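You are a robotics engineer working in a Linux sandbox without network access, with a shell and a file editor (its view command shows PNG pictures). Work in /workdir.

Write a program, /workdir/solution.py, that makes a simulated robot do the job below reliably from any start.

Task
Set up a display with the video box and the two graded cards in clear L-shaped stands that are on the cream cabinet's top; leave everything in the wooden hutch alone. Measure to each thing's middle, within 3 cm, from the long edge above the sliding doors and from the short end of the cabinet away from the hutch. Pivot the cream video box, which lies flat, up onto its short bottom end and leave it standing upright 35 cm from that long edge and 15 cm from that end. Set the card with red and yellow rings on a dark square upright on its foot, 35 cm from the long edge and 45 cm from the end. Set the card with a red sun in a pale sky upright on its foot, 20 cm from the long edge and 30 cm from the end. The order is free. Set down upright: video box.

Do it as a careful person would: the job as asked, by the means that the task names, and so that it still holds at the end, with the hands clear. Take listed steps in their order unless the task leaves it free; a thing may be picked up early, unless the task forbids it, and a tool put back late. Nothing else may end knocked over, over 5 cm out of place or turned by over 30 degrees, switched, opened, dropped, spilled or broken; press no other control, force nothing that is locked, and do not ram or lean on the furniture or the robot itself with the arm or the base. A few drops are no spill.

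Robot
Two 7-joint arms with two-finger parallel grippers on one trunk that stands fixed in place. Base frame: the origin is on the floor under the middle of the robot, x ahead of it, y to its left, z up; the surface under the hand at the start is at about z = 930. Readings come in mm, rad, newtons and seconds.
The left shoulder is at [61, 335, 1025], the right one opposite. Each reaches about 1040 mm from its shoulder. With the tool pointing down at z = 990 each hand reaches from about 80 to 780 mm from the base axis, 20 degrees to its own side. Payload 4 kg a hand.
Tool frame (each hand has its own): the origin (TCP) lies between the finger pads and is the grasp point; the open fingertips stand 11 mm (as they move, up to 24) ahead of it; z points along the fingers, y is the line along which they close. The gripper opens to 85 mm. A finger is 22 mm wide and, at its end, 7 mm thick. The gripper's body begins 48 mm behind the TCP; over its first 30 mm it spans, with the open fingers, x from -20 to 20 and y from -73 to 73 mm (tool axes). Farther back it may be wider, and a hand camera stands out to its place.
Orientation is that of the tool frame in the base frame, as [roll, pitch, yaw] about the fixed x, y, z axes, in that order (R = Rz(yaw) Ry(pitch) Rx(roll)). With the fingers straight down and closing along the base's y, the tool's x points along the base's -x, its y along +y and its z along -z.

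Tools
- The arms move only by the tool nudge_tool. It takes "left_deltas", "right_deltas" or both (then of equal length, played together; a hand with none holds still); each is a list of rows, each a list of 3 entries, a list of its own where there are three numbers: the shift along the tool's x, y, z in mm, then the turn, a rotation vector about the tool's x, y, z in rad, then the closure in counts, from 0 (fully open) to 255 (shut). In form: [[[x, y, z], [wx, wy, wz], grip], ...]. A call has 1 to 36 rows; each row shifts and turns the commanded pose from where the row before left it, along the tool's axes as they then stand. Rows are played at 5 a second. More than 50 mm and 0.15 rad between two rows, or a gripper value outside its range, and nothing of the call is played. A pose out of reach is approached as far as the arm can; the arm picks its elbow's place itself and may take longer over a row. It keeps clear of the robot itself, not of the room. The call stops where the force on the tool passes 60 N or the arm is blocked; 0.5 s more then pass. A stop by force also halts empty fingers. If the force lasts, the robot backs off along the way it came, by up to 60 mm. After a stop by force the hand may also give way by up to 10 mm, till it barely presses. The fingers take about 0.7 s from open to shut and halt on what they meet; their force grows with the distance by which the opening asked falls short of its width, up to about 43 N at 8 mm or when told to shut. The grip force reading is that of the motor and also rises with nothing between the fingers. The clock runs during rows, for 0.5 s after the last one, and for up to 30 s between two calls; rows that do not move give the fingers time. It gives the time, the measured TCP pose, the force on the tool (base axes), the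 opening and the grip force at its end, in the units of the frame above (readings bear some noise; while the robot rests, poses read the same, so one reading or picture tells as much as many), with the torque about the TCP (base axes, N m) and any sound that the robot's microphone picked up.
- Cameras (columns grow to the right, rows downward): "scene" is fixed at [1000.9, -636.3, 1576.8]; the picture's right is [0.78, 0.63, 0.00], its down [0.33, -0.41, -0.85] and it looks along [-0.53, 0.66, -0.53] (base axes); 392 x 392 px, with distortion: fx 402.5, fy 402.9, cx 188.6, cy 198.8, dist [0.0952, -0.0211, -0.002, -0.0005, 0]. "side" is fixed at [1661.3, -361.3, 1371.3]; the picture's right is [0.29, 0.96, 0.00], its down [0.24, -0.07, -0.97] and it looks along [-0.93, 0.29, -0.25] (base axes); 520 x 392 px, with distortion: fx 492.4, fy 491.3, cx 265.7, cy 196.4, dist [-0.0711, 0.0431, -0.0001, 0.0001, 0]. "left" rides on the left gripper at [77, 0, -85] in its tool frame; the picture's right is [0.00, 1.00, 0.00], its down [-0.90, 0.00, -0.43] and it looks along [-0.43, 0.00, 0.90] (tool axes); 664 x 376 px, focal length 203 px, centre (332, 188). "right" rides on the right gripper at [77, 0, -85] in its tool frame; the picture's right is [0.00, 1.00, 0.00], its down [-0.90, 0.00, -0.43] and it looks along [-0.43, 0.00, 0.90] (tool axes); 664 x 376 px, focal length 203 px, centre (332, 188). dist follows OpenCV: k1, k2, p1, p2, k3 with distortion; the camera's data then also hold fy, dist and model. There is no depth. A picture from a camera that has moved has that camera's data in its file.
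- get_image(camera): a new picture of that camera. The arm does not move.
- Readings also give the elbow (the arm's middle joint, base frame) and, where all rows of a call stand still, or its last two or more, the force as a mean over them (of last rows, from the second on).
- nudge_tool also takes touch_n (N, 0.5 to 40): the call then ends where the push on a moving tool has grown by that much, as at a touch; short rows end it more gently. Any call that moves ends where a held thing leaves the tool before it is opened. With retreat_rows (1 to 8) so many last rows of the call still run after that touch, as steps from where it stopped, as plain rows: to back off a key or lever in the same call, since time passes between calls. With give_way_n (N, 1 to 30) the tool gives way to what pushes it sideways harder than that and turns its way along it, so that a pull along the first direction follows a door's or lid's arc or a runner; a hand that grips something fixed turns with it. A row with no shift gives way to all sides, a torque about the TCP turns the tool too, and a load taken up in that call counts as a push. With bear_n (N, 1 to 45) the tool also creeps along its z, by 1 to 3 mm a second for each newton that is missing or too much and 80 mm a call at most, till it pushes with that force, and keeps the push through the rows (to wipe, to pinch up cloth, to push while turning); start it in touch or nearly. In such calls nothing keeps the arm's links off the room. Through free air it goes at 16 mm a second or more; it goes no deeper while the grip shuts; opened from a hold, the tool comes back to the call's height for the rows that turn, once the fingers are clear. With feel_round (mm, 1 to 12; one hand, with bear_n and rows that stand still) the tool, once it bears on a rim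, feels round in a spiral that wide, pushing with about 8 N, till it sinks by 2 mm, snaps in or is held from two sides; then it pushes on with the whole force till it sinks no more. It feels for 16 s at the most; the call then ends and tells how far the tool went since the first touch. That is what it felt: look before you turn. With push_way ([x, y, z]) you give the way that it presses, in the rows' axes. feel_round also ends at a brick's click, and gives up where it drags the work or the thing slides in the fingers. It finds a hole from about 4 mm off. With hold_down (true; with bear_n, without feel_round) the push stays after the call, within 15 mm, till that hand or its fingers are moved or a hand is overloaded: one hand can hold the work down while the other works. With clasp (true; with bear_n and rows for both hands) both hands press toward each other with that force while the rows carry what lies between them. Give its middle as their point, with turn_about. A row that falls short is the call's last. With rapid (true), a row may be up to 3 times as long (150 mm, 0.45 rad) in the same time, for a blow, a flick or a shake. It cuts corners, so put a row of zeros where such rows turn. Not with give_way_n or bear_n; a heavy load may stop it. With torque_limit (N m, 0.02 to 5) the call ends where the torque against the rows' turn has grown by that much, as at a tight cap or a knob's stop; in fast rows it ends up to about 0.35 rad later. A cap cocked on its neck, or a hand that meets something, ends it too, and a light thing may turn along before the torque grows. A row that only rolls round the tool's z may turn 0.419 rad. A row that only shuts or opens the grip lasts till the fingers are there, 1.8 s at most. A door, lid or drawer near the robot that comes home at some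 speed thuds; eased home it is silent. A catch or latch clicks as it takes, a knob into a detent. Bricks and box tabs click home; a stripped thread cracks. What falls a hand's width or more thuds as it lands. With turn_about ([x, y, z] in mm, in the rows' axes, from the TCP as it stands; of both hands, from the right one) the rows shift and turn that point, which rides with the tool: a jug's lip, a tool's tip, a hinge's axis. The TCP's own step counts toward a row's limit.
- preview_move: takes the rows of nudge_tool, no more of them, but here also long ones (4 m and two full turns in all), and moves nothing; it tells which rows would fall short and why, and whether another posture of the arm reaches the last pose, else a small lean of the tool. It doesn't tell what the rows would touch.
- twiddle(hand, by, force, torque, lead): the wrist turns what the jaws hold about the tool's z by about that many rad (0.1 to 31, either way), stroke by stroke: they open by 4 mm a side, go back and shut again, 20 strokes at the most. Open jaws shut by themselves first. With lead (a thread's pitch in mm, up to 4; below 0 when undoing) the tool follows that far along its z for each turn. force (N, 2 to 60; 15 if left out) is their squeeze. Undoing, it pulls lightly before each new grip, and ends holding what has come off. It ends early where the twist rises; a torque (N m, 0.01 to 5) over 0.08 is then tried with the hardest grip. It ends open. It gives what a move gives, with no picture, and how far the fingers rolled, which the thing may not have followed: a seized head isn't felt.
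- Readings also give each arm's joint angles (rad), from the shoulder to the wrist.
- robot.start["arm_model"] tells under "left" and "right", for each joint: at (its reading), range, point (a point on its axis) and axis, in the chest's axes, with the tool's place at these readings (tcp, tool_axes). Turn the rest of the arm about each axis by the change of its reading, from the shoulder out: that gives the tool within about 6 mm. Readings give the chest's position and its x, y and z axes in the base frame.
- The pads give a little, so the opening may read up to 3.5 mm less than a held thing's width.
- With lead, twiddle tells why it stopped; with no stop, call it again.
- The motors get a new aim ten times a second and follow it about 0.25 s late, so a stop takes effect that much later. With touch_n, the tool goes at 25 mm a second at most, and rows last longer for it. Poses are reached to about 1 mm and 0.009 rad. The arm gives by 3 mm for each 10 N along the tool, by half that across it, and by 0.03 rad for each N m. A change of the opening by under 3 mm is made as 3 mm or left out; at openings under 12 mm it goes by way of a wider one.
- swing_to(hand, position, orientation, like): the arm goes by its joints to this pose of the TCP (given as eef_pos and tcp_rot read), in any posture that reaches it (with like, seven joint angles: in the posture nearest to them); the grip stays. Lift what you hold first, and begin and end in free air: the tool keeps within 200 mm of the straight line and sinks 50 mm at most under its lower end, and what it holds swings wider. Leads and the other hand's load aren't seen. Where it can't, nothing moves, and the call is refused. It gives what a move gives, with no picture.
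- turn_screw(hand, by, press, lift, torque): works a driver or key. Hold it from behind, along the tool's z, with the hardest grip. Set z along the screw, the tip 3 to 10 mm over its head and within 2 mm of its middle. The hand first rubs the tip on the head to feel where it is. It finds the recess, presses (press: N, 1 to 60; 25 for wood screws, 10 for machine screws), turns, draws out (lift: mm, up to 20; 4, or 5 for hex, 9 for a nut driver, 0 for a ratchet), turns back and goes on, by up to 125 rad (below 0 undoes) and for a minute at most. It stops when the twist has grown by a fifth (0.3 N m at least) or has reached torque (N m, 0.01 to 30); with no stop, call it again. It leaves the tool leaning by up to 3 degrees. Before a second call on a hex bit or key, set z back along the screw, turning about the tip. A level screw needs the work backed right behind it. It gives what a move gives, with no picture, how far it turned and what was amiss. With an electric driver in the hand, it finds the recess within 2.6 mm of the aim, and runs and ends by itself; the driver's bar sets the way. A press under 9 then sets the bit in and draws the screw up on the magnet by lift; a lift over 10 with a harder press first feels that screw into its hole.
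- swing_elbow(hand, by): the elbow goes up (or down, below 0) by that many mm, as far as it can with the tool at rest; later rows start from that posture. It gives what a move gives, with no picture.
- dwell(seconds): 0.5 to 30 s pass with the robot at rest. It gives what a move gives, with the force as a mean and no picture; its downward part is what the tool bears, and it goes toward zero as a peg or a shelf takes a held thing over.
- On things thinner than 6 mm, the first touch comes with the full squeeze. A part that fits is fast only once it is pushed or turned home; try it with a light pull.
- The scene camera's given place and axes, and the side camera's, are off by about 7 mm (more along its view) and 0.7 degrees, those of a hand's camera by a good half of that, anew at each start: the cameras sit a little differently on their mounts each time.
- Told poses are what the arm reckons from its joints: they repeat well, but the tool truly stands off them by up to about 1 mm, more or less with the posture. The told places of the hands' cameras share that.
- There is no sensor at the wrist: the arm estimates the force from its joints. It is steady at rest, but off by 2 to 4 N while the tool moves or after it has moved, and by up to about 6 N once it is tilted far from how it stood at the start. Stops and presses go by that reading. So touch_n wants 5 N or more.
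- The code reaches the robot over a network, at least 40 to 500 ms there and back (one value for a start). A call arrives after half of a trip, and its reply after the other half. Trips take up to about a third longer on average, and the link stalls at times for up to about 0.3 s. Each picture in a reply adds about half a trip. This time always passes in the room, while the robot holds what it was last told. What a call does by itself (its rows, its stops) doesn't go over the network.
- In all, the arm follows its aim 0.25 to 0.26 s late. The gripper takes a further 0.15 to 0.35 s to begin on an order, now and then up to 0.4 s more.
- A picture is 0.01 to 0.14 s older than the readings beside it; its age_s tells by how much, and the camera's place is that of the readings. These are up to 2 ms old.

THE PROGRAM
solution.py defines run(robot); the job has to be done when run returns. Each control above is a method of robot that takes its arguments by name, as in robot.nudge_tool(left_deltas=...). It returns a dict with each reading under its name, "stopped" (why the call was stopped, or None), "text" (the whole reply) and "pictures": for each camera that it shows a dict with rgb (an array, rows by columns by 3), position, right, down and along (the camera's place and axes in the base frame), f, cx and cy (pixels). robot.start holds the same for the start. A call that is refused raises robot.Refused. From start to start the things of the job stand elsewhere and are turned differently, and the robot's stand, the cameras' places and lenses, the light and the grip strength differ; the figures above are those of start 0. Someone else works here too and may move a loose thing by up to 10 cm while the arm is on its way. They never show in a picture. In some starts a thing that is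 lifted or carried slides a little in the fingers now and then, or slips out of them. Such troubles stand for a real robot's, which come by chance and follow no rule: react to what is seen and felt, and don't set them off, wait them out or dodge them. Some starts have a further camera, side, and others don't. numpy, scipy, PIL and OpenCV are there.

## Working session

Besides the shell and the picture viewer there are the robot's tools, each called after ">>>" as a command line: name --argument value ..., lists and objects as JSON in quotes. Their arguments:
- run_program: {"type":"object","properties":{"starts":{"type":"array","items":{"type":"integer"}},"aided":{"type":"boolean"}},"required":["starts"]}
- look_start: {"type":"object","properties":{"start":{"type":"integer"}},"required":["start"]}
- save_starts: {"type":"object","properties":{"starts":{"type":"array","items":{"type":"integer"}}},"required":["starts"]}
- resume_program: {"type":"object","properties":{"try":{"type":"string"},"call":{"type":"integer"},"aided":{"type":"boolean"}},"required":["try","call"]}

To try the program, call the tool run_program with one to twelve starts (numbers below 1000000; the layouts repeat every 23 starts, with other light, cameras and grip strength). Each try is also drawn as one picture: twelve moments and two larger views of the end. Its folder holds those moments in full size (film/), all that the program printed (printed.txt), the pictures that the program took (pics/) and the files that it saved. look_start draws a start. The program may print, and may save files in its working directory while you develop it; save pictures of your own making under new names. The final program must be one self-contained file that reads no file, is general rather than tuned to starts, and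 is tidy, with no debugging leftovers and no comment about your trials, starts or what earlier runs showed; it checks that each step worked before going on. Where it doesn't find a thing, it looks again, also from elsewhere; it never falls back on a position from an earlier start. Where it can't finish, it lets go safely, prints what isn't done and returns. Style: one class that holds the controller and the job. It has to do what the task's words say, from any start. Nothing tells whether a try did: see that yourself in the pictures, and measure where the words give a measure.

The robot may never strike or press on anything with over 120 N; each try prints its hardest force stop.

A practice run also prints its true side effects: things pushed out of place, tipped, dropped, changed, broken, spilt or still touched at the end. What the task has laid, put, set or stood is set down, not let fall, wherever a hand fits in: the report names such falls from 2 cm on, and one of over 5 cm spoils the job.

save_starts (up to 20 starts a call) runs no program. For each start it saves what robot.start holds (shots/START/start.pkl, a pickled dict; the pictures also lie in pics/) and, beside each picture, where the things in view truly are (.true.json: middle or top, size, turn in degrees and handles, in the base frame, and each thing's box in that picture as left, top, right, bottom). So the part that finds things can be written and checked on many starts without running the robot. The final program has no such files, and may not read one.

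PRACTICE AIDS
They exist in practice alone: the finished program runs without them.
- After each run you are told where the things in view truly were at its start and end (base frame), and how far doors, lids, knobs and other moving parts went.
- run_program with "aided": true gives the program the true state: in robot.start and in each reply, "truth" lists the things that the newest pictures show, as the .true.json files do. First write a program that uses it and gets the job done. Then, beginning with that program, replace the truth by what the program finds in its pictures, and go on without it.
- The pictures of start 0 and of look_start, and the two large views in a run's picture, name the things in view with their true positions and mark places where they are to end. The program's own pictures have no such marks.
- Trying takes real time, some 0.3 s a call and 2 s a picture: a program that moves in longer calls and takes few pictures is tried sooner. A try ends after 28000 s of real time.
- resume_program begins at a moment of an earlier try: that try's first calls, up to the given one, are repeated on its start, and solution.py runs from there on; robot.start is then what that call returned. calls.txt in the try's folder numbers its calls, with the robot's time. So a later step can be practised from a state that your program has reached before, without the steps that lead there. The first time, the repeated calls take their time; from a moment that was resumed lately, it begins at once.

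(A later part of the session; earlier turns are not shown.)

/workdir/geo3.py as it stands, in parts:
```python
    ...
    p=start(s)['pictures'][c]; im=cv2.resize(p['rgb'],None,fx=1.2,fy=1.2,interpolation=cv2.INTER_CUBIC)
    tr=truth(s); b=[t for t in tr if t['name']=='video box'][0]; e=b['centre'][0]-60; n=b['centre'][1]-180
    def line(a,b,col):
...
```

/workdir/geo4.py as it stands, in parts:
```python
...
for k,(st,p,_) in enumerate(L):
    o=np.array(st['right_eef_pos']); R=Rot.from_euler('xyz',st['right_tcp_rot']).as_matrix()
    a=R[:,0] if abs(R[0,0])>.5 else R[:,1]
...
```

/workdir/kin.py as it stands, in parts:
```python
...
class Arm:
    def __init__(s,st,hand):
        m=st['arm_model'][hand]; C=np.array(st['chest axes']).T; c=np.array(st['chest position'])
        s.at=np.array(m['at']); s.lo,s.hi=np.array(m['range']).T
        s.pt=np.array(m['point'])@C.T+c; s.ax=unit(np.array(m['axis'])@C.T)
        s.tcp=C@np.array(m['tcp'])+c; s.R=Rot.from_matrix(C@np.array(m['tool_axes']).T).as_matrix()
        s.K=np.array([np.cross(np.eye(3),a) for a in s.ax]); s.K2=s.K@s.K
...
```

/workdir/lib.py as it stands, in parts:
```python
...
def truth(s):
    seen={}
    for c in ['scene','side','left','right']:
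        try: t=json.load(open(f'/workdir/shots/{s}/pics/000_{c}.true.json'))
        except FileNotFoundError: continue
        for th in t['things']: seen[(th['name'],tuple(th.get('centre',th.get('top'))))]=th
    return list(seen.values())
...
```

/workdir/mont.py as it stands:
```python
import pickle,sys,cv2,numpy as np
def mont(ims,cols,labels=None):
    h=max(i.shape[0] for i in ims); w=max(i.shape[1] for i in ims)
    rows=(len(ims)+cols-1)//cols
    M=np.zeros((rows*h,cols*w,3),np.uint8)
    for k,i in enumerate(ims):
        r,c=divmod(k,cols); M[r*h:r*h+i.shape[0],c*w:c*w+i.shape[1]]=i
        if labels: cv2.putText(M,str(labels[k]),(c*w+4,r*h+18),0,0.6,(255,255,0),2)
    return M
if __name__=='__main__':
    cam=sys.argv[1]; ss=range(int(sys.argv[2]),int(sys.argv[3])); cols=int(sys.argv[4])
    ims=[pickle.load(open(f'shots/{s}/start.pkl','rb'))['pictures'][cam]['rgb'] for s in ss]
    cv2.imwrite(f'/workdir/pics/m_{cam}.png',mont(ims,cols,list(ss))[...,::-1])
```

View /workdir/pics/a.png

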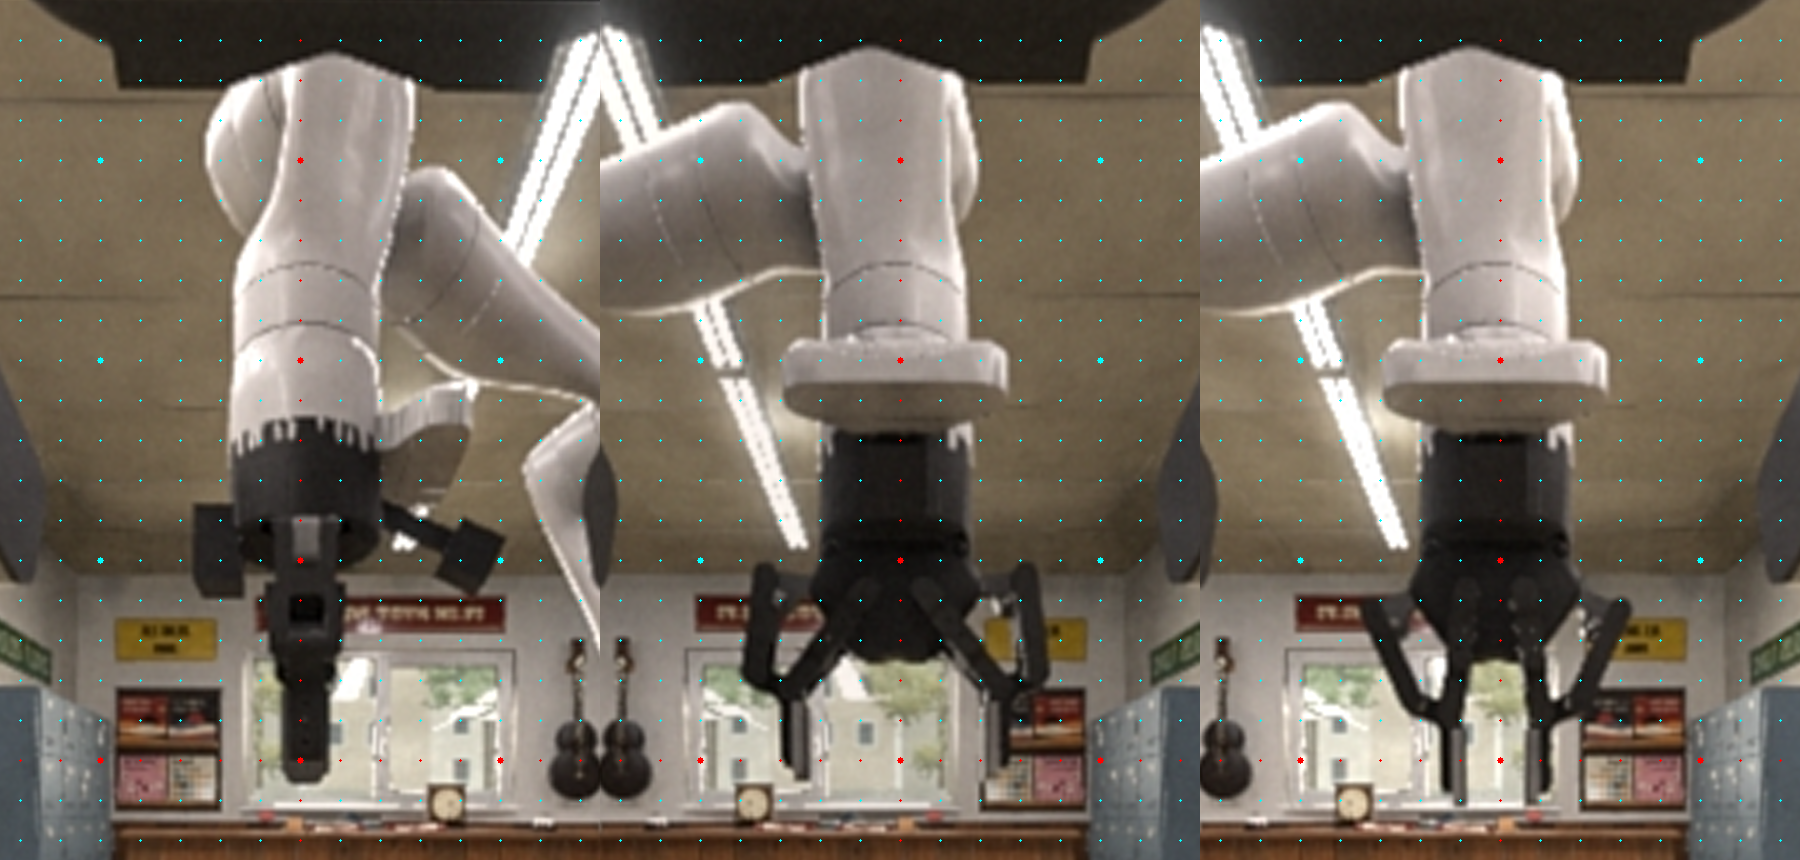

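View /workdir/pics/b.png

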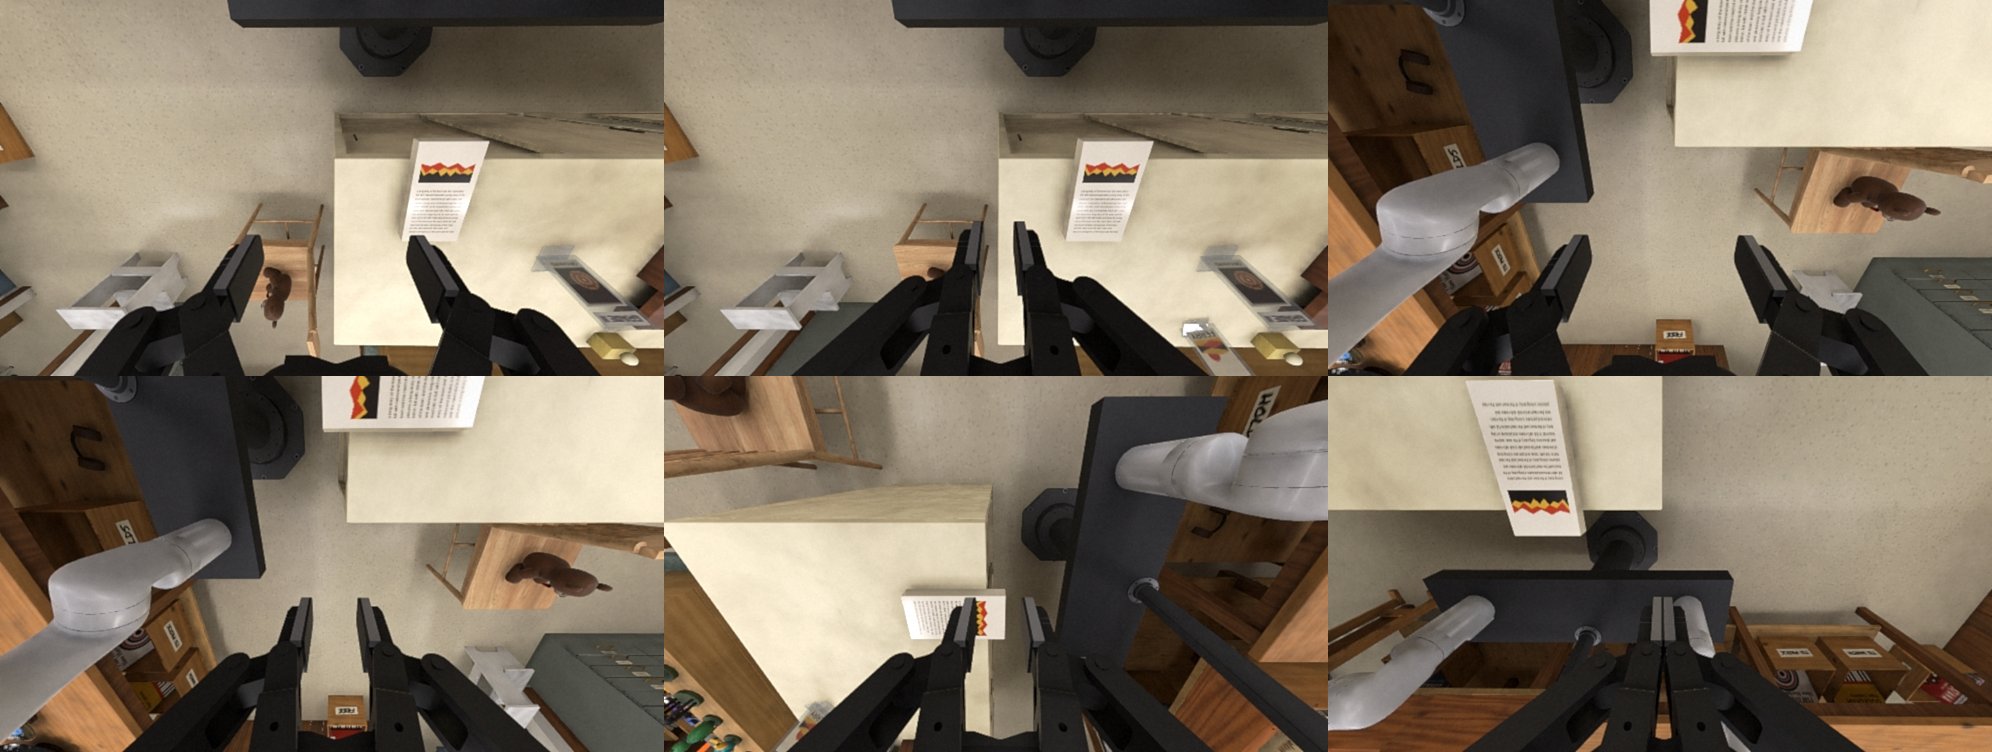

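```bash
mkdir -p /workdir/src; cd /workdir/src; cat > a_head.py <<'E'
"""Set up a display on the cream cabinet: stand the video box up and place the two cards.

Lengths are in mm, angles in rad, and poses are 4 x 4 matrices in the base frame. A thing's
own frame has its origin under its middle as it stands, x across it, y to its back, z up.
"""
import cv2
import numpy as np
from scipy.spatial.transform import Rotation

X, Y, Z = 0, 1, 2
HANDS = ("left", "right")
BOX, RINGS, SUN = "video box", "rings card", "sun card"
# Distances from the long edge above the doors and from the end away from the hutch.
GOALS = {BOX: (350.0, 150.0), RINGS: (350.0, 450.0), SUN: (200.0, 300.0)}

TOP = 930.0                          # height of the cabinet's top
DEPTH, FREE_LENGTH = 550.0, 670.0    # its depth, and its length up to the hutch
BOX_SIZE = (105.0, 26.0, 190.0)
SLAB_SIZE = (80.0, 6.0, 135.0)       # a card in its case
FOOT_SIZE = (60.0, 70.0, 3.0)        # the foot of its stand

LIFT = 14.0       # things are carried this far above the top
HOVER = 90.0      # the hand stops this far short of a standing thing to look at it
OVERHANG = 35.0   # how far the box has to stick out for a finger to get under it


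def shift(x=0.0, y=0.0, z=0.0):
    """Translations; the arguments may be arrays."""
    x, y, z = np.broadcast_arrays(x, y, z)
    pose = np.tile(np.eye(4), x.shape + (1, 1))
    pose[..., 0, 3], pose[..., 1, 3], pose[..., 2, 3] = x, y, z
    return pose


def turn(axis, angle):
    """Rotations about a coordinate axis; the angle may be an array."""
    angle = np.asarray(angle, float)
    pose = np.tile(np.eye(4), angle.shape + (1, 1))
    i, j = (axis + 1) % 3, (axis + 2) % 3
    pose[..., i, i] = pose[..., j, j] = np.cos(angle)
    pose[..., j, i], pose[..., i, j] = np.sin(angle), -np.sin(angle)
    return pose


def apply(pose, points):
    """Points (k, 3) moved by poses (..., 4, 4), as (..., k, 3)."""
    return np.asarray(points) @ np.swapaxes(pose[..., :3, :3], -1, -2) + pose[..., None, :3, 3]


def unit(vectors):
    return vectors / np.maximum(np.linalg.norm(vectors, axis=-1, keepdims=True), 1e-9)


def combos(*axes):
    """All combinations of the values along the axes, as one flat array for each axis."""
    return [grid.ravel() for grid in np.meshgrid(*axes, indexing="ij")]


def wrap(angle):
    return (angle + np.pi) % (2 * np.pi) - np.pi


def heading(pose):
    return np.arctan2(pose[..., 1, 0], pose[..., 0, 0])


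SLAB = shift(0, -10, 3) @ turn(X, np.radians(-10))   # the slab leans back on its foot
FLAT = shift(0, 95, 13) @ turn(X, np.pi / 2)         # the box lying, its middle over the origin
CAMERA = shift(77, 0, -85)                           # a hand's camera in the tool frame


E
cat > b_motion.py <<'E'
class DisplayJob:
    """The controller of both arms, and the job that it does with them."""

    def __init__(self, robot):
        self.robot = robot
        self.state = dict(robot.start)
        self.random = np.random.default_rng(0)
        self.arms = {hand: self.read_arm(hand) for hand in HANDS}
        self.grip = dict.fromkeys(HANDS, 0)
        self.corner = None    # frame at the corner from which the goals are measured
        self.things = {}      # name -> pose, for what has been seen
        self.clutter = []     # blocks round whatever else stands on the top
        self.rest = {hand: self.rest_posture(hand) for hand in HANDS}

    # ---------------------------------------------------------------- arm model

    def read_arm(self, hand):
        model = self.state["arm_model"][hand]
        chest = shift(*self.state["chest position"])
        chest[:3, :3] = np.array(self.state["chest axes"]).T
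        tool = shift(*model["tcp"])
        tool[:3, :3] = Rotation.from_matrix(np.array(model["tool_axes"]).T).as_matrix()
        low, high = np.array(model["range"]).T
        low[3] += 0.2   # the elbow is never stretched straight
        return {"at": np.array(model["at"]), "low": low, "high": high, "tool": chest @ tool,
                "point": apply(chest, model["point"]),
                "axis": unit(np.array(model["axis"]) @ chest[:3, :3].T)}

    def forward(self, hand, q):
        """Tool poses, joint points and joint axes for postures (n, 7)."""
        arm = self.arms[hand]
        spin, offset = np.tile(np.eye(3), (len(q), 1, 1)), np.zeros((len(q), 3))
        points, axes = [], []
        for point, axis, angle in zip(arm["point"], arm["axis"], (q - arm["at"]).T):
            points.append(spin @ point + offset)
            axes.append(spin @ axis)
            skew, angle = np.cross(np.eye(3), axis), angle[:, None, None]
            spin = spin @ (np.eye(3) + np.sin(angle) * skew + (1 - np.cos(angle)) * (skew @ skew))
            offset = points[-1] - spin @ point
        moved = shift(*offset.T)
        moved[:, :3, :3] = spin
        return moved @ arm["tool"], np.stack(points, 1), np.stack(axes, 1)

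    def inverse(self, hand, targets, q, rounds, margin=0.0):
        """Postures for the targets by least joint motion from q, and their errors in mm."""
        arm, lever = self.arms[hand], 300.0
        low, high = arm["low"] + margin, arm["high"] - margin
        for done in range(rounds + 1):
            tool, points, axes = self.forward(hand, q)
            spin = targets[..., :3, :3] @ np.swapaxes(tool[:, :3, :3], 1, 2)
            sine = (spin[:, [2, 0, 1], [1, 2, 0]] - spin[:, [1, 2, 0], [2, 0, 1]]) / 2
            angle = np.arctan2(np.linalg.norm(sine, axis=1), (np.trace(spin, 0, 1, 2) - 1) / 2)
            error = np.c_[(targets[..., :3, 3] - tool[:, :3, 3]) / lever, unit(sine) * angle[:, None]]
            if done == rounds:
                return q, np.linalg.norm(error, axis=1) * lever
            effect = np.concatenate([np.cross(axes, tool[:, None, :3, 3] - points) / lever, axes], 2)
            pull = (effect @ error[..., None])[..., 0]
            effect[((q >= high) & (pull > 0)) | ((q <= low) & (pull < 0))] = 0
            normal = np.swapaxes(effect, 1, 2) @ effect + 1e-3 * np.eye(6)
            step = (effect @ np.linalg.solve(normal, error[..., None]))[..., 0]
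            step /= np.maximum(1, np.abs(step).max(1, keepdims=True) / 0.4)
            q = np.clip(q + step, low, high)

    def postures(self, hand, targets, tries):
        """Assorted postures that reach the targets, and the index of the target of each."""
        wrists = apply(targets, [[0, 0, -310]])[:, 0]
        span = np.linalg.norm(wrists - self.arms[hand]["point"][1], axis=1)
        index = np.repeat(np.flatnonzero((span > 250) & (span < 732)), tries)
        seeds = self.random.uniform([-1.6, 0.0, -1.4, 0.6, -2.0, -1.5, -2.8],
                                    [1.6, 1.2, 1.4, 2.0, 2.0, 1.9, 2.8], (len(index), 7))
        q, error = self.inverse(hand, targets[index], seeds, 25, margin=0.13)
        return q[error < 1], index[error < 1]

    def rest_posture(self, hand):
        """The hand drawn back in front of its own shoulder, pointing down."""
        side = 1 if hand == "left" else -1
        target = shift(200, 360 * side, 1190) @ turn(Z, 0.6 * side) @ turn(Y, np.pi)
        return self.inverse(hand, target, np.array([[0, 0, 0, 1.5, 0, 1.6, 2.4]]), 40, 0.2)[0][0]

    # ---------------------------------------------------------------- clearance

    @staticmethod
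    def block(frame, low, high, radius=0.0):
        """A box between two corners in a frame, grown by a radius."""
        low, high = np.array(low, float), np.array(high, float)
        return frame @ shift(*(low + high) / 2), (high - low) / 2, radius

    @classmethod
    def rod(cls, start, end, radius):
        along = np.subtract(end, start)
        frame = (shift(*start) @ turn(Z, np.arctan2(along[1], along[0]))
                 @ turn(Y, np.arctan2(np.hypot(*along[:2]), along[2])))
        return cls.block(frame, (0, 0, 0), (0, 0, np.linalg.norm(along)), radius)

    @classmethod
    def solid(cls, frame, size):
        """A block of this size that stands on the origin of the frame."""
        return cls.block(frame, (-size[0] / 2, -size[1] / 2, 0), (size[0] / 2, size[1] / 2, size[2]))

    @classmethod
    def shape(cls, name, pose):
        if name == BOX:
            return [cls.solid(pose, BOX_SIZE)]
        return [cls.solid(pose @ SLAB, SLAB_SIZE), cls.solid(pose, FOOT_SIZE)]

    @staticmethod
    def distance(points, blocks):
        """Distance from each point to the nearest block."""
        flat = points.reshape(-1, 3)
        nearest = np.full(len(flat), 1e4)
        for frame, half, radius in blocks:
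            beyond = np.maximum(np.abs((flat - frame[:3, 3]) @ frame[:3, :3]) - half, 0)
            nearest = np.minimum(nearest, np.sqrt(np.einsum("ij,ij->i", beyond, beyond)) - radius)
        return nearest.reshape(points.shape[:-1])

    def loose_blocks(self, without=None):
        return self.clutter + [block for name, pose in self.things.items() if name != without
                               for block in self.shape(name, pose)]

    def obstacles(self, hand, without=None, other_q=None):
        """All that this arm must keep off; the other arm is taken to be at rest."""
        other = HANDS[1 - HANDS.index(hand)]
        tool, points, _ = self.forward(other, (self.rest[other] if other_q is None else other_q)[None])
        base, shoulder, _, elbow, _, wrist, _ = points[0]
        blocks = [self.block(np.eye(4), (-140, -460, 0), (150, 460, 740)),       # platform
                  self.rod((-60, 0, 740), (-60, 0, 1500), 25),                   # mast
                  self.block(np.eye(4), (-110, -120, 1460), (0, 120, 1580)),     # head
                  self.block(np.eye(4), (-900, -900, 0), (-330, 900, 2000)),     # the room behind
                  self.rod(base * [1, 1, 0], shoulder, 55), self.rod(shoulder, elbow, 55),
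                  self.rod(elbow, wrist, 55), self.rod(wrist, apply(tool[0], [[0, 0, -60]])[0], 100)]
        if self.corner is not None:
            blocks += [self.block(self.corner, (0, 0, -TOP), (DEPTH, 2000, 0)),
                       self.block(self.corner, (60, FREE_LENGTH, 0), (270, 2000, 900), 5),
                       self.block(self.corner, (60, FREE_LENGTH + 20, 0), (390, 2000, 900), 5)]
        return blocks + self.loose_blocks(without)

    def slack(self, hand, q, blocks, opening=85.0):
        """Room in mm that the postures leave beyond the safety margins of the arm's parts."""
        tool, points, _ = self.forward(hand, q)
        pad, tip = opening / 2 + 5, 23 - 12 * (opening / 85) ** 2
        parts = [(0, 0, -80, 42), (-8, 0, -108, 56), (86, 0, -102, 36), (55, 0, -118, 28),
                 (0, 0, -155, 52), (0, 0, -200, 54), (0, 0, -250, 60)]
        for side in (-1, 1):
            parts += [(0, side * pad, tip - 11, 11), (0, side * pad, tip - 28, 13),
                      (0, side * (pad + 9), tip - 52, 23), (0, side * 54, -75, 29), (58, side * 25, -160, 35)]
        parts = np.array(parts, float)
        share = np.array([0.25, 0.5, 0.75, 1.0])[:, None]
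        shoulder, elbow, wrist = (points[:, None, joint] for joint in (1, 3, 5))
        centres = np.concatenate([shoulder + share * (elbow - shoulder), elbow + share * (wrist - elbow),
                                  apply(tool, parts[:, :3])], 1)
        radii = np.r_[70, 70, 75, 82, 72, 68, 66, 66, parts[:, 3]]
        room = (self.distance(centres, blocks) - radii).min(1)
        base, joint = self.arms[hand]["point"][:2]
        column = self.distance(centres[:, 6:], [self.rod(base * [1, 1, 0], joint, 55)]) - radii[6:]
        upper = np.linalg.norm(centres[:, 8:, None] - centres[:, None, :3], axis=3) - radii[8:, None] - 60
        return np.minimum(room, np.minimum(column.min(1), upper.min((1, 2))))

    def strain(self, hand, q, blocks, opening=85.0):
        """How awkward the postures are: 0 if roomy, infinite if too tight to use."""
        arm = self.arms[hand]
        play = np.minimum(q - arm["low"], arm["high"] - q).min(1)
        room = self.slack(hand, q, blocks, opening)
        cost = 8 * np.clip(0.3 - play, 0, None) + np.clip(1 - room / 30, 0, None) ** 2 * 3
        return np.where((play < 0.07) | (room < 0), np.inf, cost)

    def rehearse(self, hand, q, paths, blocks, opening=85.0):
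        """Follow tool paths (n, k, 4, 4) as the arm would: last postures and worst strains."""
        q, worst = q.copy(), np.zeros(len(q))
        for step in range(paths.shape[1]):
            alive = np.flatnonzero(np.isfinite(worst))
            moved, error = self.inverse(hand, paths[alive, step], q[alive], 3)
            lost = (error > 1.5) | (np.abs(moved - q[alive]).max(1, initial=0) > 0.6)
            cost = np.where(lost, np.inf, self.strain(hand, moved, blocks, opening))
            q[alive], worst[alive] = moved, np.maximum(worst[alive], cost)
        return q, worst

    # ---------------------------------------------------------------- moving

    def tool(self, hand):
        pose = shift(*self.state[hand + "_eef_pos"])
        pose[:3, :3] = Rotation.from_euler("xyz", self.state[hand + "_tcp_rot"]).as_matrix()
        return pose

    def joints(self, hand):
        return np.array(self.state[hand + "_joint angles"])

    def width(self, hand):
        return self.state[hand + "_grip_width"]

    def rows(self, hand, poses, stride):
        """Rows that lead the tool through the poses, at most stride mm at a time."""
        rows, now = [], self.tool(hand)
        for pose in poses:
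            gap = np.linalg.inv(now) @ pose
            spin = Rotation.from_matrix(gap[:3, :3]).as_rotvec()
            count = int(max(np.linalg.norm(gap[:3, 3]) / stride, np.linalg.norm(spin) * 250 / stride)) + 1
            for done in range(count):
                step = Rotation.from_rotvec(-spin * done / count).apply(gap[:3, 3] / count)
                rows.append([step.tolist(), (spin / count).tolist(), self.grip[hand]])
            now = pose
        return rows

    def follow(self, hand, poses, stride=20.0, **options):
        """Move the tool through the poses; False if it was stopped or fell short."""
        poses = list(poses)
        while poses:
            count = len(poses)
            while count > 1 and len(self.rows(hand, poses[:count], stride)) > 36:
                count -= 1
            rows = self.rows(hand, poses[:count], stride)
            self.state.update(self.robot.nudge_tool(**{hand + "_deltas": rows[:36]}, **options))
            if self.state["stopped"]:
                return False
            if len(rows) <= 36:
                if np.linalg.norm(self.tool(hand)[:3, 3] - poses[count - 1][:3, 3]) > 8:
                    return False
                poses = poses[count:]
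        return True

    def jaws(self, hand, *openings):
        """Bring the fingers to these openings, one after the other."""
        counts = [int(np.clip(round((85.5 - opening) / 0.336), 0, 255)) for opening in openings]
        rows = [[[0, 0, 0], [0, 0, 0], count] for count in counts + counts[-1:]]
        self.grip[hand] = counts[-1]
        self.state.update(self.robot.nudge_tool(**{hand + "_deltas": rows}))

    def route(self, hand, goal):
        """A clear way in joint space from the present posture to the goal, or None."""
        other = HANDS[1 - HANDS.index(hand)]
        start, arm = self.joints(hand), self.arms[hand]
        blocks = self.obstacles(hand, other_q=self.joints(other))
        ends = np.array([start, goal])
        at_ends = self.slack(hand, ends, blocks)

        def free(a, b):
            q = np.linspace(a, b, int(np.abs(b - a).max() / 0.04) + 2)
            away = np.abs(q[:, None] - ends).max(2)
            wanted = np.minimum(25, (at_ends - 2 + 40 * away).min(1))
            return (self.slack(hand, q, blocks) >= wanted).all()

        trees = [[[start]], [[goal]]]   # each branch is a whole way from its root
        way = [start, goal] if free(start, goal) else None
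        for attempt in range(1500):
            if way:
                break
            aim = self.random.permutation(np.array([start, goal, self.rest[hand]]))[:2]
            aim = aim[0] + self.random.random() * (aim[1] - aim[0]) + self.random.normal(0, 0.5, 7)
            aim = np.clip(aim, arm["low"] + 0.15, arm["high"] - 0.15)
            grown, opposite = trees[attempt % 2], trees[1 - attempt % 2]
            branch = min(grown, key=lambda known: np.linalg.norm(known[-1] - aim))
            aim = branch[-1] + (aim - branch[-1]) * min(1, 0.8 / np.linalg.norm(aim - branch[-1]))
            if free(branch[-1], aim):
                grown.append(branch + [aim])
                partner = min(opposite, key=lambda known: np.linalg.norm(known[-1] - aim))
                if free(aim, partner[-1]):
                    way = (grown[-1] + partner[::-1])[::1 - 2 * (attempt % 2)]
        if not way:
            return None
        short = [0]
        while short[-1] < len(way) - 1:
            later = (k for k in range(len(way) - 1, short[-1] + 1, -1) if free(way[short[-1]], way[k]))
            short.append(next(later, short[-1] + 1))
        return [way[k] for k in short]

    def travel(self, hand, goal):
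        """Take the empty hand to a posture in short swings along a checked way."""
        for _ in range(4):
            if np.abs(self.joints(hand) - goal).max() < 0.03:
                return True
            way = self.route(hand, goal)
            if way is None:
                return False
            hops = [q for a, b in zip(way, way[1:])
                    for q in np.linspace(a, b, int(np.abs(b - a).max() / 0.8) + 2)[1:]]
            for q in hops:
                pose = self.forward(hand, q[None])[0][0]
                try:
                    self.state.update(self.robot.swing_to(
                        hand=hand, position=pose[:3, 3].tolist(), like=q.tolist(),
                        orientation=Rotation.from_matrix(pose[:3, :3]).as_euler("xyz").tolist()))
                except self.robot.Refused:
                    break
                if self.state["stopped"] or np.abs(self.joints(hand) - q).max() > 0.2:
                    break
            else:
                return True
        return False

    def bring(self, hand, goal):
        """Draw the other arm back, then take this one to the posture."""
        other = HANDS[1 - HANDS.index(hand)]
        return self.travel(other, self.rest[other]) and self.travel(hand, goal)

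    def effort(self, hand, q):
        """Cost of getting to the postures and back to rest."""
        return 0.1 * (np.linalg.norm(q - self.joints(hand), axis=1) + np.linalg.norm(q - self.rest[hand], axis=1))

E
cat > d_plan.py <<'E'
    # ---------------------------------------------------------------- planning

    @staticmethod
    def lies_flat(pose):
        return pose[2, 2] < 0.7

    @staticmethod
    def middle(name, pose):
        return apply(pose, [[0, 0, BOX_SIZE[2] / 2 if name == BOX else 0]])[0]

    def on_top(self, points):
        """Base-frame points as distances from the long edge and from the end."""
        return apply(np.linalg.inv(self.corner), points)[..., :2]

    def footroom(self, name, spots):
        """Room round a standing thing at spots (..., 2), however it is turned."""
        heights = np.array([5.0, 70.0, 130.0]) + TOP
        points = np.stack(np.broadcast_arrays(spots[..., :1], spots[..., 1:], heights), -1)
        return self.distance(points, self.loose_blocks(name)).min(-1) - (55 if name == BOX else 47)

    def lanes(self, name, start, end):
        """Ways (k, 2) across the top that keep a carried thing off the others, best first."""
        across, along = combos(np.arange(40, DEPTH - 30, 30), np.arange(40, FREE_LENGTH - 80, 30))
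        vias = np.r_[[(start + end) / 2], apply(self.corner, np.c_[across, along, 0 * along])[:, :2]]
        share = np.linspace(0, 1, 9)[1:, None]
        ways = np.concatenate([start + share * (vias[:, None] - start),
                               vias[:, None] + share * (end - vias[:, None])], 1)
        room = self.footroom(name, ways)
        length = np.linalg.norm(vias - start, axis=1) + np.linalg.norm(vias - end, axis=1)
        cost = length + 0.2 * (np.clip(40 - room, 0, None) ** 2).sum(1)
        cost[room.min(1) < min(10, self.footroom(name, start) - 1)] = np.inf
        chosen = []
        for index in np.argsort(cost):
            if np.isfinite(cost[index]) and all(np.linalg.norm(vias[index] - vias[k]) > 120 for k in chosen):
                chosen.append(index)
        return ways[chosen[:3]]

    @staticmethod
    def upper_grasps(name, tilt, roll):
        """Tool poses in a standing thing's frame that pinch its faces, tilted in their plane."""
        frame, size = (np.eye(4), BOX_SIZE) if name == BOX else (SLAB, SLAB_SIZE)
        aside = (size[0] / 2 - 22) * np.clip(tilt / 0.9, -1, 1)
        return frame @ shift(aside, 0, size[2] - 22) @ turn(Y, np.pi + tilt) @ turn(Z, roll)

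    def plan_carry(self, name, spot):
        """The easiest grasp and way that take a standing thing to a spot, or None.

        A card too far off to be met squarely is taken with the fingers askew: it turns on
        its foot as they shut.
        """
        pose, thickness = self.things[name], (BOX_SIZE if name == BOX else SLAB_SIZE)[1]
        if self.footroom(name, spot) < 12:
            return None
        lanes = self.lanes(name, pose[:2, 3], spot)
        back = shift(z=-np.linspace(0, HOVER, 4))
        for skews in ([0.0], [-0.45, -0.25, 0.25, 0.45], [-0.85, -0.65, 0.65, 0.85])[:1 if name == BOX else 3]:
            skew, tilt, roll = combos(skews, np.radians(np.arange(-75, 76, 15)), [0, np.pi])
            grasps = self.upper_grasps(name, tilt, roll)
            pinch = apply(pose, grasps[:, :3, 3]).T
            held = shift(*pinch) @ turn(Z, skew) @ shift(*-pinch) @ pose
            for lane in lanes:
                plans = []
                for hand in HANDS:
                    blocks = self.obstacles(hand, without=name)
                    q, k = self.postures(hand, held @ grasps, 24 // len(skews))
                    hover, cost = self.rehearse(hand, q, (held @ grasps)[k, None] @ back, blocks)
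                    liking = self.effort(hand, hover) + 3 * np.abs(skew[k]) + 0.8 * tilt[k] ** 2
                    best = np.argsort(cost + liking)[:min(70, np.isfinite(cost).sum())]
                    n, swivel = combos(best, np.radians(np.arange(-120, 121, 20)))
                    yaws = heading(held[k[n]])[:, None] + swivel[:, None] * np.linspace(0, 1, len(lane) + 1)[1:]
                    path = shift(*lane.T, TOP + LIFT) @ turn(Z, yaws) @ grasps[k[n], None]
                    path = np.concatenate([shift(z=LIFT) @ (held @ grasps)[k[n], None], path], 1)
                    last, carrying = self.rehearse(hand, q[n], path, blocks, thickness)
                    leaving = self.rehearse(hand, last, shift(z=-LIFT) @ path[:, -1:] @ back, blocks)[1]
                    total = np.max([cost[n], carrying, leaving], 0) + liking[n] + 0.4 * np.abs(swivel)
                    if np.isfinite(total).any():
                        m = np.argmin(total)
                        plans.append({"cost": total[m], "hand": hand, "hover": hover[n[m]], "path": path[m],
                                      "grasp": (held @ grasps)[k[n[m]]], "hold": grasps[k[n[m]]]})
                if plans:
                    return min(plans, key=lambda plan: plan["cost"])
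        return None

    def overhang(self, pose, aside=0.0):
        """How far the flat box's top end sticks out over the long edge."""
        aside = np.atleast_1d(aside)
        return -self.on_top(apply(pose, np.c_[aside, 0 * aside, 0 * aside + BOX_SIZE[2]]))[:, 0]

    def plan_pivot(self):
        """A grasp on the flat box's overhanging end and a way to tip it up on its far edge.

        Where the arm cannot follow otherwise, that edge also slides along the top.
        """
        pose, (_, thickness, length) = self.things[BOX], BOX_SIZE
        tilt, aside, roll = combos(np.radians(np.arange(-55, 56, 5)), [-30.0, 0.0, 30.0], [0, np.pi])
        grasps = shift(aside, 0, length) @ turn(Y, np.pi + tilt) @ turn(Z, roll)
        corners = self.on_top(apply(pose @ grasps, [[-11, 0, 23], [11, 0, 23]]))[..., 0].max(1)
        inward = self.corner[:3, 0] @ -pose[:3, 2]
        depth = np.minimum((-5 - corners) / max(inward, 0.1), 14)
        usable = (depth > -1) & (inward > 0.6) & (np.abs(aside) + 23 * np.abs(np.sin(tilt)) < 48)
        grasps, tilt, aside = (shift(z=-depth) @ grasps)[usable], tilt[usable], aside[usable]
        clear = pose @ shift(z=depth[usable] + 34) @ grasps
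        away = np.stack([pose @ grasps, clear] + [shift(z=z) @ clear for z in (40, 80, 120)], 1)
        share = np.linspace(0, 1, 16)[1:]
        tipped = shift(y=-thickness / 2) @ turn(X, -np.pi / 2 * share) @ shift(y=thickness / 2)
        back = shift(z=-np.linspace(0, HOVER, 4))
        plans = []
        for hand in HANDS:
            blocks = self.obstacles(hand, without=BOX)
            q, k = self.postures(hand, away[:, 0], 16)
            hover, cost = self.rehearse(hand, q, away[k], blocks)
            liking = self.effort(hand, hover) + 0.01 * np.abs(aside[k]) + 0.1 * (14 - depth[usable][k])
            best = np.argsort(cost + liking)[:min(250, np.isfinite(cost).sum())]
            n, slide = combos(best, [0.0, 45.0, 90.0])
            boxes = pose @ shift(z=slide[:, None] * share ** 2) @ tipped
            path = boxes @ grasps[k[n], None]
            last, tipping = self.rehearse(hand, q[n], path, blocks, thickness)
            leaving = self.rehearse(hand, last, path[:, -1:] @ back, blocks)[1]
            total = np.max([cost[n], tipping, leaving], 0) + liking[n] + slide / 30
            rim = apply(boxes, np.c_[tuple(combos([-52, 0, 52], [-13, 13], [0, 60, 120, 190]))])
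            total[self.distance(rim, self.loose_blocks(BOX)).min((1, 2)) < 8] = np.inf
            if np.isfinite(total).any():
                m = np.argmin(total)
                plans.append({"cost": total[m], "hand": hand, "hover": hover[n[m]], "path": path[m],
                              "approach": away[k[n[m]], ::-1], "hold": grasps[k[n[m]]]})
        return min(plans, key=lambda plan: plan["cost"], default=None)

E
cd ..; cat > off1.py <<'E'
import time,sys
from lib import start,truth
exec(open('src/a_head.py').read()+open('src/b_motion.py').read()+open('src/d_plan.py').read())
class R: pass
def mk(s):
    r=R(); r.start=start(s); j=DisplayJob(r); tr=truth(s)
    b=[t for t in tr if t['name']=='video box'][0]; j.corner=shift(b['centre'][0]-60,b['centre'][1]-180,TOP)
    j.things[BOX]=shift(*b['centre'][:2],TOP)@turn(Z,np.radians(b['yaw']))@FLAT
    cs=sorted([t for t in tr if 'card' in t['name']],key=lambda t:t['centre'][0])
    for n,c in zip((RINGS,SUN),cs): j.things[n]=shift(*c['centre'][:2],TOP)@turn(Z,np.radians(c['yaw']))
    return j
def ang(T): return np.round(np.degrees([np.arccos(-T[2,2]),np.arctan2(T[1,2],T[0,2])]))
if __name__=='__main__':
  for s in range(23):
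    j=mk(s); t=time.time(); p=j.plan_pivot()
    print(s,j.corner[:2,3],end=' ')
    if p is None: print('no pivot'); 
    else:
        up=p['path'][-1]@np.linalg.inv(p['hold'])
        print(p['hand'],round(p['cost'],2),ang(p['approach'][-1]),p['hold'][:3,3].round(),(up[:2,3]-j.corner[:2,3]).round(),p['hover'].round(1),round(time.time()-t,1),'way',len(j.route(p['hand'],p['hover']) or []))
        j.things[BOX]=up
    for n in (BOX,SUN,RINGS):
        if j.lies_flat(j.things[n]): continue
        t=time.time(); g=apply(j.corner,[[*GOALS[n],0]])[0,:2]; p=j.plan_carry(n,g)
        if p is None: print('    ',n,'NONE',round(time.time()-t,1)); continue
        new=shift(z=-LIFT)@p['path'][-1]@np.linalg.inv(p['hold']); held=p['grasp']@np.linalg.inv(p['hold'])
        print('    ',n,p['hand'],round(p['cost'],2),ang(p['grasp']),'skew',np.degrees(wrap(heading(held)-heading(j.things[n]))).round(),'swivel',np.degrees(wrap(heading(new)-heading(held))).round(),p['hover'].round(1),round(time.time()-t,1))
        j.things[n]=new
E
time python3 off1.py
```

```text
0 [ 300. -350.] left 5.17 [ 90. -50.] [ 30.   0. 183.] [168. 180.] [ 1.3  0.7 -0.5  2.3 -0.8 -1.7  1.9] 0.7 way 4
     video box right 0.62 [30. 90.] skew 0.0 swivel -20.0 [ 0.1  0.2  0.3  1.3 -0.6  1.7  1.7] 1.0
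     sun card left 1.04 [46. -7.] skew 0.0 swivel 20.0 [ 0.6  0.5 -0.2  1.3  0.8  0.8  2.3] 0.9
     rings card left 0.45 [10. -5.] skew 0.0 swivel 0.0 [1.  0.  0.1 1.6 0.1 1.4 0.8] 0.9
1 [ 350. -300.] left 6.37 [ 90. -35.] [ 30.   0. 185.] [168. 180.] [ 1.4  0.7 -0.4  2.3  2.1  1.7 -1.3] 0.7 way 5
     video box right 0.67 [30. 90.] skew 0.0 swivel -20.0 [-0.2  0.4 -0.3  1.1 -0.4  1.6  1.5] 1.0
     sun card right 5.53 [75. 33.] skew -26.0 swivel 20.0 [ 0.9  0.5  0.7  2.1  0.5 -0.9  2.4] 0.8
     rings card left 0.6 [ 31. -12.] skew 0.0 swivel 20.0 [-0.1 -0.4 -0.5  2.  -0.1  0.9  2.7] 0.9
2 [ 300. -350.] left 5.18 [ 90. -50.] [ 30.   0. 183.] [168. 180.] [ 1.3  0.7 -0.5  2.3 -0.8 -1.7  1.9] 0.6 way 5
     video box right 0.63 [30. 90.] skew 0.0 swivel -20.0 [-0.1  0.2  0.1  1.3 -0.5  1.7  1.7] 1.1
     sun card right 0.76 [ 31. -19.] skew 0.0 swivel 0.0 [ 0.8  0.8  0.5  0.5 -0.   1.5  2. ] 1.1
     rings card right 0.91 [ 31. 107.] skew 0.0 swivel -40.0 [ 0.5  0.3 -0.2  1.4 -0.5  1.3  1. ] 0.9
3 [ 300. -300.] no pivot
     sun card left 4.91 [46. -8.] skew 49.0 swivel -60.0 [ 0.6  0.4  0.7  1.6 -0.7  0.5  0.3] 1.4
     rings card left 0.39 [18. 10.] skew 0.0 swivel 20.0 [ 0.6 -0.  -0.3  1.7  0.3  1.3  2.7] 1.0
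4 [ 300. -350.] left 5.19 [ 90. -50.] [ 30.   0. 183.] [168. 180.] [ 1.3  0.7 -0.5  2.3 -0.8 -1.7  1.9] 0.6 way 3
     video box right 0.78 [15. 90.] skew 0.0 swivel -40.0 [ 0.3  0.2  0.2  1.2 -0.3  1.7  1.5] 1.1
     sun card left 0.82 [46. -0.] skew 0.0 swivel 0.0 [ 0.5  0.5 -0.1  1.2  0.6  0.7  2.5] 1.0
     rings card left 0.52 [ 18. -33.] skew 0.0 swivel 0.0 [ 0.9 -0.   0.3  1.7 -0.   1.2  0.6] 1.1
5 [ 350. -350.] left 3.67 [ 90. -45.] [  0.   0. 184.] [168. 180.] [ 1.3  0.6 -0.4  2.4 -0.8 -1.6  1.8] 0.8 way 3
     video box right 0.65 [30. 90.] skew 0.0 swivel -20.0 [-0.3  0.4 -0.2  1.1 -0.4  1.7  1.6] 1.1
     sun card right 0.93 [46.  3.] skew 0.0 swivel 0.0 [ 0.4  0.6 -0.2  1.1  0.7  0.8  2.5] 1.1
     rings card right 0.91 [ 31. 107.] skew 0.0 swivel -40.0 [ 0.2  0.6 -0.5  1.  -0.2  1.5  0.9] 0.6
6 [ 400. -250.] left 4.44 [ 90. -25.] [  0.   0. 185.] [168. 180.] [ 1.3  0.6 -0.4  2.4  2.   1.8 -1.4] 1.1 way 4
     video box right 0.84 [30. 90.] skew 0.0 swivel -40.0 [-0.   0.5 -0.2  0.9 -0.4  1.6  1.4] 1.0
     sun card NONE 1.4
     rings card right 1.58 [61. 99.] skew 0.0 swivel -40.0 [ 0.2  0.9 -0.1  0.8 -1.   1.4  1.4] 0.4
7 [ 300. -350.] left 5.16 [ 90. -50.] [ 30.   0. 183.] [168. 180.] [ 1.3  0.7 -0.5  2.3 -0.8 -1.7  1.9] 0.5 way 3
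     video box right 0.76 [15. 90.] skew 0.0 swivel -40.0 [ 0.3  0.2  0.2  1.2 -0.3  1.7  1.5] 1.2
     sun card NONE 0.0
     rings card right 1.2 [ 31. 100.] skew 0.0 swivel -60.0 [ 0.2  0.8  0.1  0.6 -0.6  1.7  1.1] 0.6
8 [ 350. -300.] left 6.39 [ 90. -35.] [ 30.   0. 185.] [168. 180.] [ 1.4  0.7 -0.4  2.3  2.1  1.7 -1.3] 0.7 way 4
     video box right 0.66 [30. 90.] skew 0.0 swivel -20.0 [-0.1  0.4 -0.1  1.1 -0.5  1.6  1.5] 1.1
     sun card left 2.63 [46. -5.] skew -26.0 swivel 0.0 [ 0.5  0.7 -0.1  1.   0.6  0.8  2.1] 1.0
     rings card left 0.56 [18. 51.] skew 0.0 swivel -20.0 [ 0.4  0.6 -0.4  0.8  0.5  1.7  2.2] 0.9
9 [ 400. -300.] left 3.65 [ 90. -30.] [  0.   0. 185.] [168. 180.] [ 1.2  0.7 -0.5  2.3  2.1  1.7 -1.3] 1.1 way 3
     video box right 0.83 [30. 90.] skew 0.0 swivel -40.0 [-0.1  0.5 -0.2  0.9 -0.4  1.7  1.4] 1.0
     sun card left 2.59 [ 31. -28.] skew 0.0 swivel 0.0 [ 0.6  0.9  1.   0.5 -0.9  1.4  0.6] 0.3
     rings card left 0.58 [ 18. -14.] skew 0.0 swivel 0.0 [ 0.6  0.7  0.4  0.7 -0.2  1.5  0.5] 0.6
10 [ 350. -300.] left 6.41 [ 90. -35.] [ 30.   0. 185.] [168. 180.] [ 1.4  0.7 -0.4  2.3  2.1  1.7 -1.3] 0.7 way 4
     video box right 0.65 [30. 90.] skew 0.0 swivel -20.0 [ 0.   0.4  0.   1.1 -0.5  1.7  1.6] 1.1
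     sun card left 5.12 [ 46. -68.] skew 26.0 swivel 0.0 [ 0.3  0.9  0.9  0.8 -1.4  1.6  1.2] 0.8
     rings card left 0.6 [18.  6.] skew 0.0 swivel 0.0 [0.3 0.3 0.  1.2 0.1 1.3 0.2] 0.6
11 [ 300. -350.] left 5.16 [ 90. -50.] [ 30.   0. 183.] [168. 180.] [ 1.3  0.7 -0.5  2.3 -0.8 -1.7  1.9] 0.6 way 4
     video box right 0.64 [30. 90.] skew 0.0 swivel -20.0 [-0.1  0.2  0.1  1.3 -0.5  1.7  1.7] 1.1
     sun card left 0.4 [ 10. -12.] skew 0.0 swivel 0.0 [ 0.7  0.7  0.3  0.6 -0.2  1.7  1.3] 1.3
     rings card left 0.34 [ 10. -11.] skew 0.0 swivel 0.0 [ 0.7 -0.1  0.2  1.7  0.1  1.4  1.2] 1.1
12 [ 300. -300.] no pivot
     sun card left 0.83 [ 31. -37.] skew 0.0 swivel 0.0 [ 0.7  0.5  0.6  1.1 -0.5  1.1  0.2] 1.0
     rings card left 0.44 [ 31. -10.] skew 0.0 swivel 0.0 [ 0.  -0.1 -0.3  1.9  0.1  0.8  2.6] 1.0
13 [ 350. -300.] left 6.39 [ 90. -35.] [ 30.   0. 185.] [168. 180.] [ 1.4  0.7 -0.4  2.3  2.1  1.7 -1.3] 0.8 way 5
     video box right 0.65 [30. 90.] skew 0.0 swivel -20.0 [ 0.1  0.3  0.2  1.1 -0.6  1.7  1.6] 1.1
     sun card right 2.67 [31. 11.] skew 0.0 swivel -40.0 [0.5 0.8 0.1 0.5 0.1 1.3 2.5] 0.7
     rings card left 0.5 [31. 16.] skew 0.0 swivel 0.0 [ 0.7  0.2 -0.5  1.5  0.7  1.4  1.9] 1.2
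14 [ 350. -350.] left 3.69 [ 90. -45.] [  0.   0. 184.] [168. 180.] [ 1.2  0.6 -0.4  2.4 -0.8 -1.6  1.8] 0.9 way 3
     video box right 0.65 [30. 90.] skew 0.0 swivel -20.0 [-0.3  0.4 -0.3  1.1 -0.4  1.7  1.5] 1.1
     sun card right 1.81 [31. 55.] skew 0.0 swivel 0.0 [ 0.4  0.9  1.   0.5 -1.3  1.6  1.2] 0.3
     rings card left 0.58 [31. 16.] skew 0.0 swivel 0.0 [ 0.8  0.1 -0.3  1.6  0.6  1.3  2. ] 1.1
15 [ 400. -250.] left 4.41 [ 90. -25.] [  0.   0. 185.] [168. 180.] [ 1.3  0.6 -0.4  2.4  2.   1.8 -1.4] 0.9 way 3
     video box right 0.82 [30. 90.] skew 0.0 swivel -40.0 [ 0.2  0.5  0.2  0.9 -0.6  1.7  1.5] 1.1
     sun card left 1.57 [46. -9.] skew 0.0 swivel 60.0 [ 0.2  0.6  0.5  1.1 -0.6  0.7  0.3] 0.5
     rings card left 0.27 [18.  6.] skew 0.0 swivel 0.0 [0.5 0.3 0.2 1.3 0.1 1.3 2.1] 1.1
16 [ 350. -350.] left 3.66 [ 90. -45.] [  0.   0. 184.] [168. 180.] [ 1.3  0.6 -0.4  2.4 -0.8 -1.6  1.8] 0.8 way 3
     video box right 0.68 [30. 90.] skew 0.0 swivel -20.0 [-0.4  0.4 -0.5  1.1 -0.4  1.6  1.5] 1.0
     sun card NONE 0.0
     rings card left 0.5 [ 18. -39.] skew 0.0 swivel 0.0 [ 1.1  0.4  0.9  1.2 -0.4  1.3  1. ] 1.1
17 [ 300. -300.] no pivot
     sun card right 0.8 [46. 22.] skew 0.0 swivel 0.0 [ 0.5  0.6 -0.2  1.2  0.4  0.6  2.4] 1.3
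     rings card left 0.25 [18. -7.] skew 0.0 swivel 0.0 [ 0.2 -0.1 -0.3  1.7  0.1  1.2  2.2] 1.1
18 [ 350. -350.] left 3.68 [ 90. -45.] [  0.   0. 184.] [168. 180.] [ 1.2  0.6 -0.4  2.4 -0.8 -1.6  1.8] 0.8 way 3
     video box right 0.7 [30. 90.] skew 0.0 swivel -20.0 [-0.3  0.4 -0.3  1.1 -0.4  1.7  1.5] 1.0
     sun card left 0.96 [ 46. -41.] skew 0.0 swivel 0.0 [ 0.4  0.6  0.3  1.1 -0.7  0.8  1. ] 0.4
     rings card left 0.35 [ 18. -21.] skew 0.0 swivel 0.0 [ 0.5  0.1  0.3  1.5 -0.1  1.2  2.7] 1.1
19 [ 300. -300.] no pivot
     sun card left 0.67 [ 31. -89.] skew 0.0 swivel 0.0 [ 0.3  0.6  0.2  0.9 -0.7  1.5  1. ] 0.5
     rings card left 0.99 [ 18. -43.] skew 0.0 swivel 0.0 [ 0.5  0.2  0.3  1.4 -0.2  1.3 -0.1] 0.9
20 [ 300. -300.] no pivot
     sun card right 0.57 [31. 38.] skew 0.0 swivel 0.0 [-0.1  0.7 -1.   1.1  0.6  1.1  2.7] 1.2
     rings card left 0.6 [18. -2.] skew 0.0 swivel 0.0 [0.6 0.2 0.1 1.4 0.1 1.3 0.1] 1.2
21 [ 300. -300.] no pivot
     sun card NONE 0.0
     rings card left 0.29 [18.  0.] skew 0.0 swivel 0.0 [ 0.5  0.2 -0.1  1.4  0.2  1.3  1.9] 1.2
22 [ 300. -350.] left 5.17 [ 90. -50.] [ 30.   0. 183.] [168. 180.] [ 1.3  0.7 -0.5  2.3 -0.8 -1.7  1.9] 0.6 way 4
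     video box right 0.62 [30. 90.] skew 0.0 swivel -20.0 [ 0.   0.2  0.2  1.3 -0.6  1.7  1.7] 1.2
     sun card left 0.54 [18. 16.] skew 0.0 swivel 0.0 [0.8 0.8 0.3 0.5 0.  1.7 1.7] 1.5
     rings card left 0.72 [ 18. -77.] skew 0.0 swivel 20.0 [ 1.1  0.1  0.9  1.6 -0.4  1.4  0.5] 0.7
real	1m18.099s
user	1m18.666s
sys	0m0.280s
```

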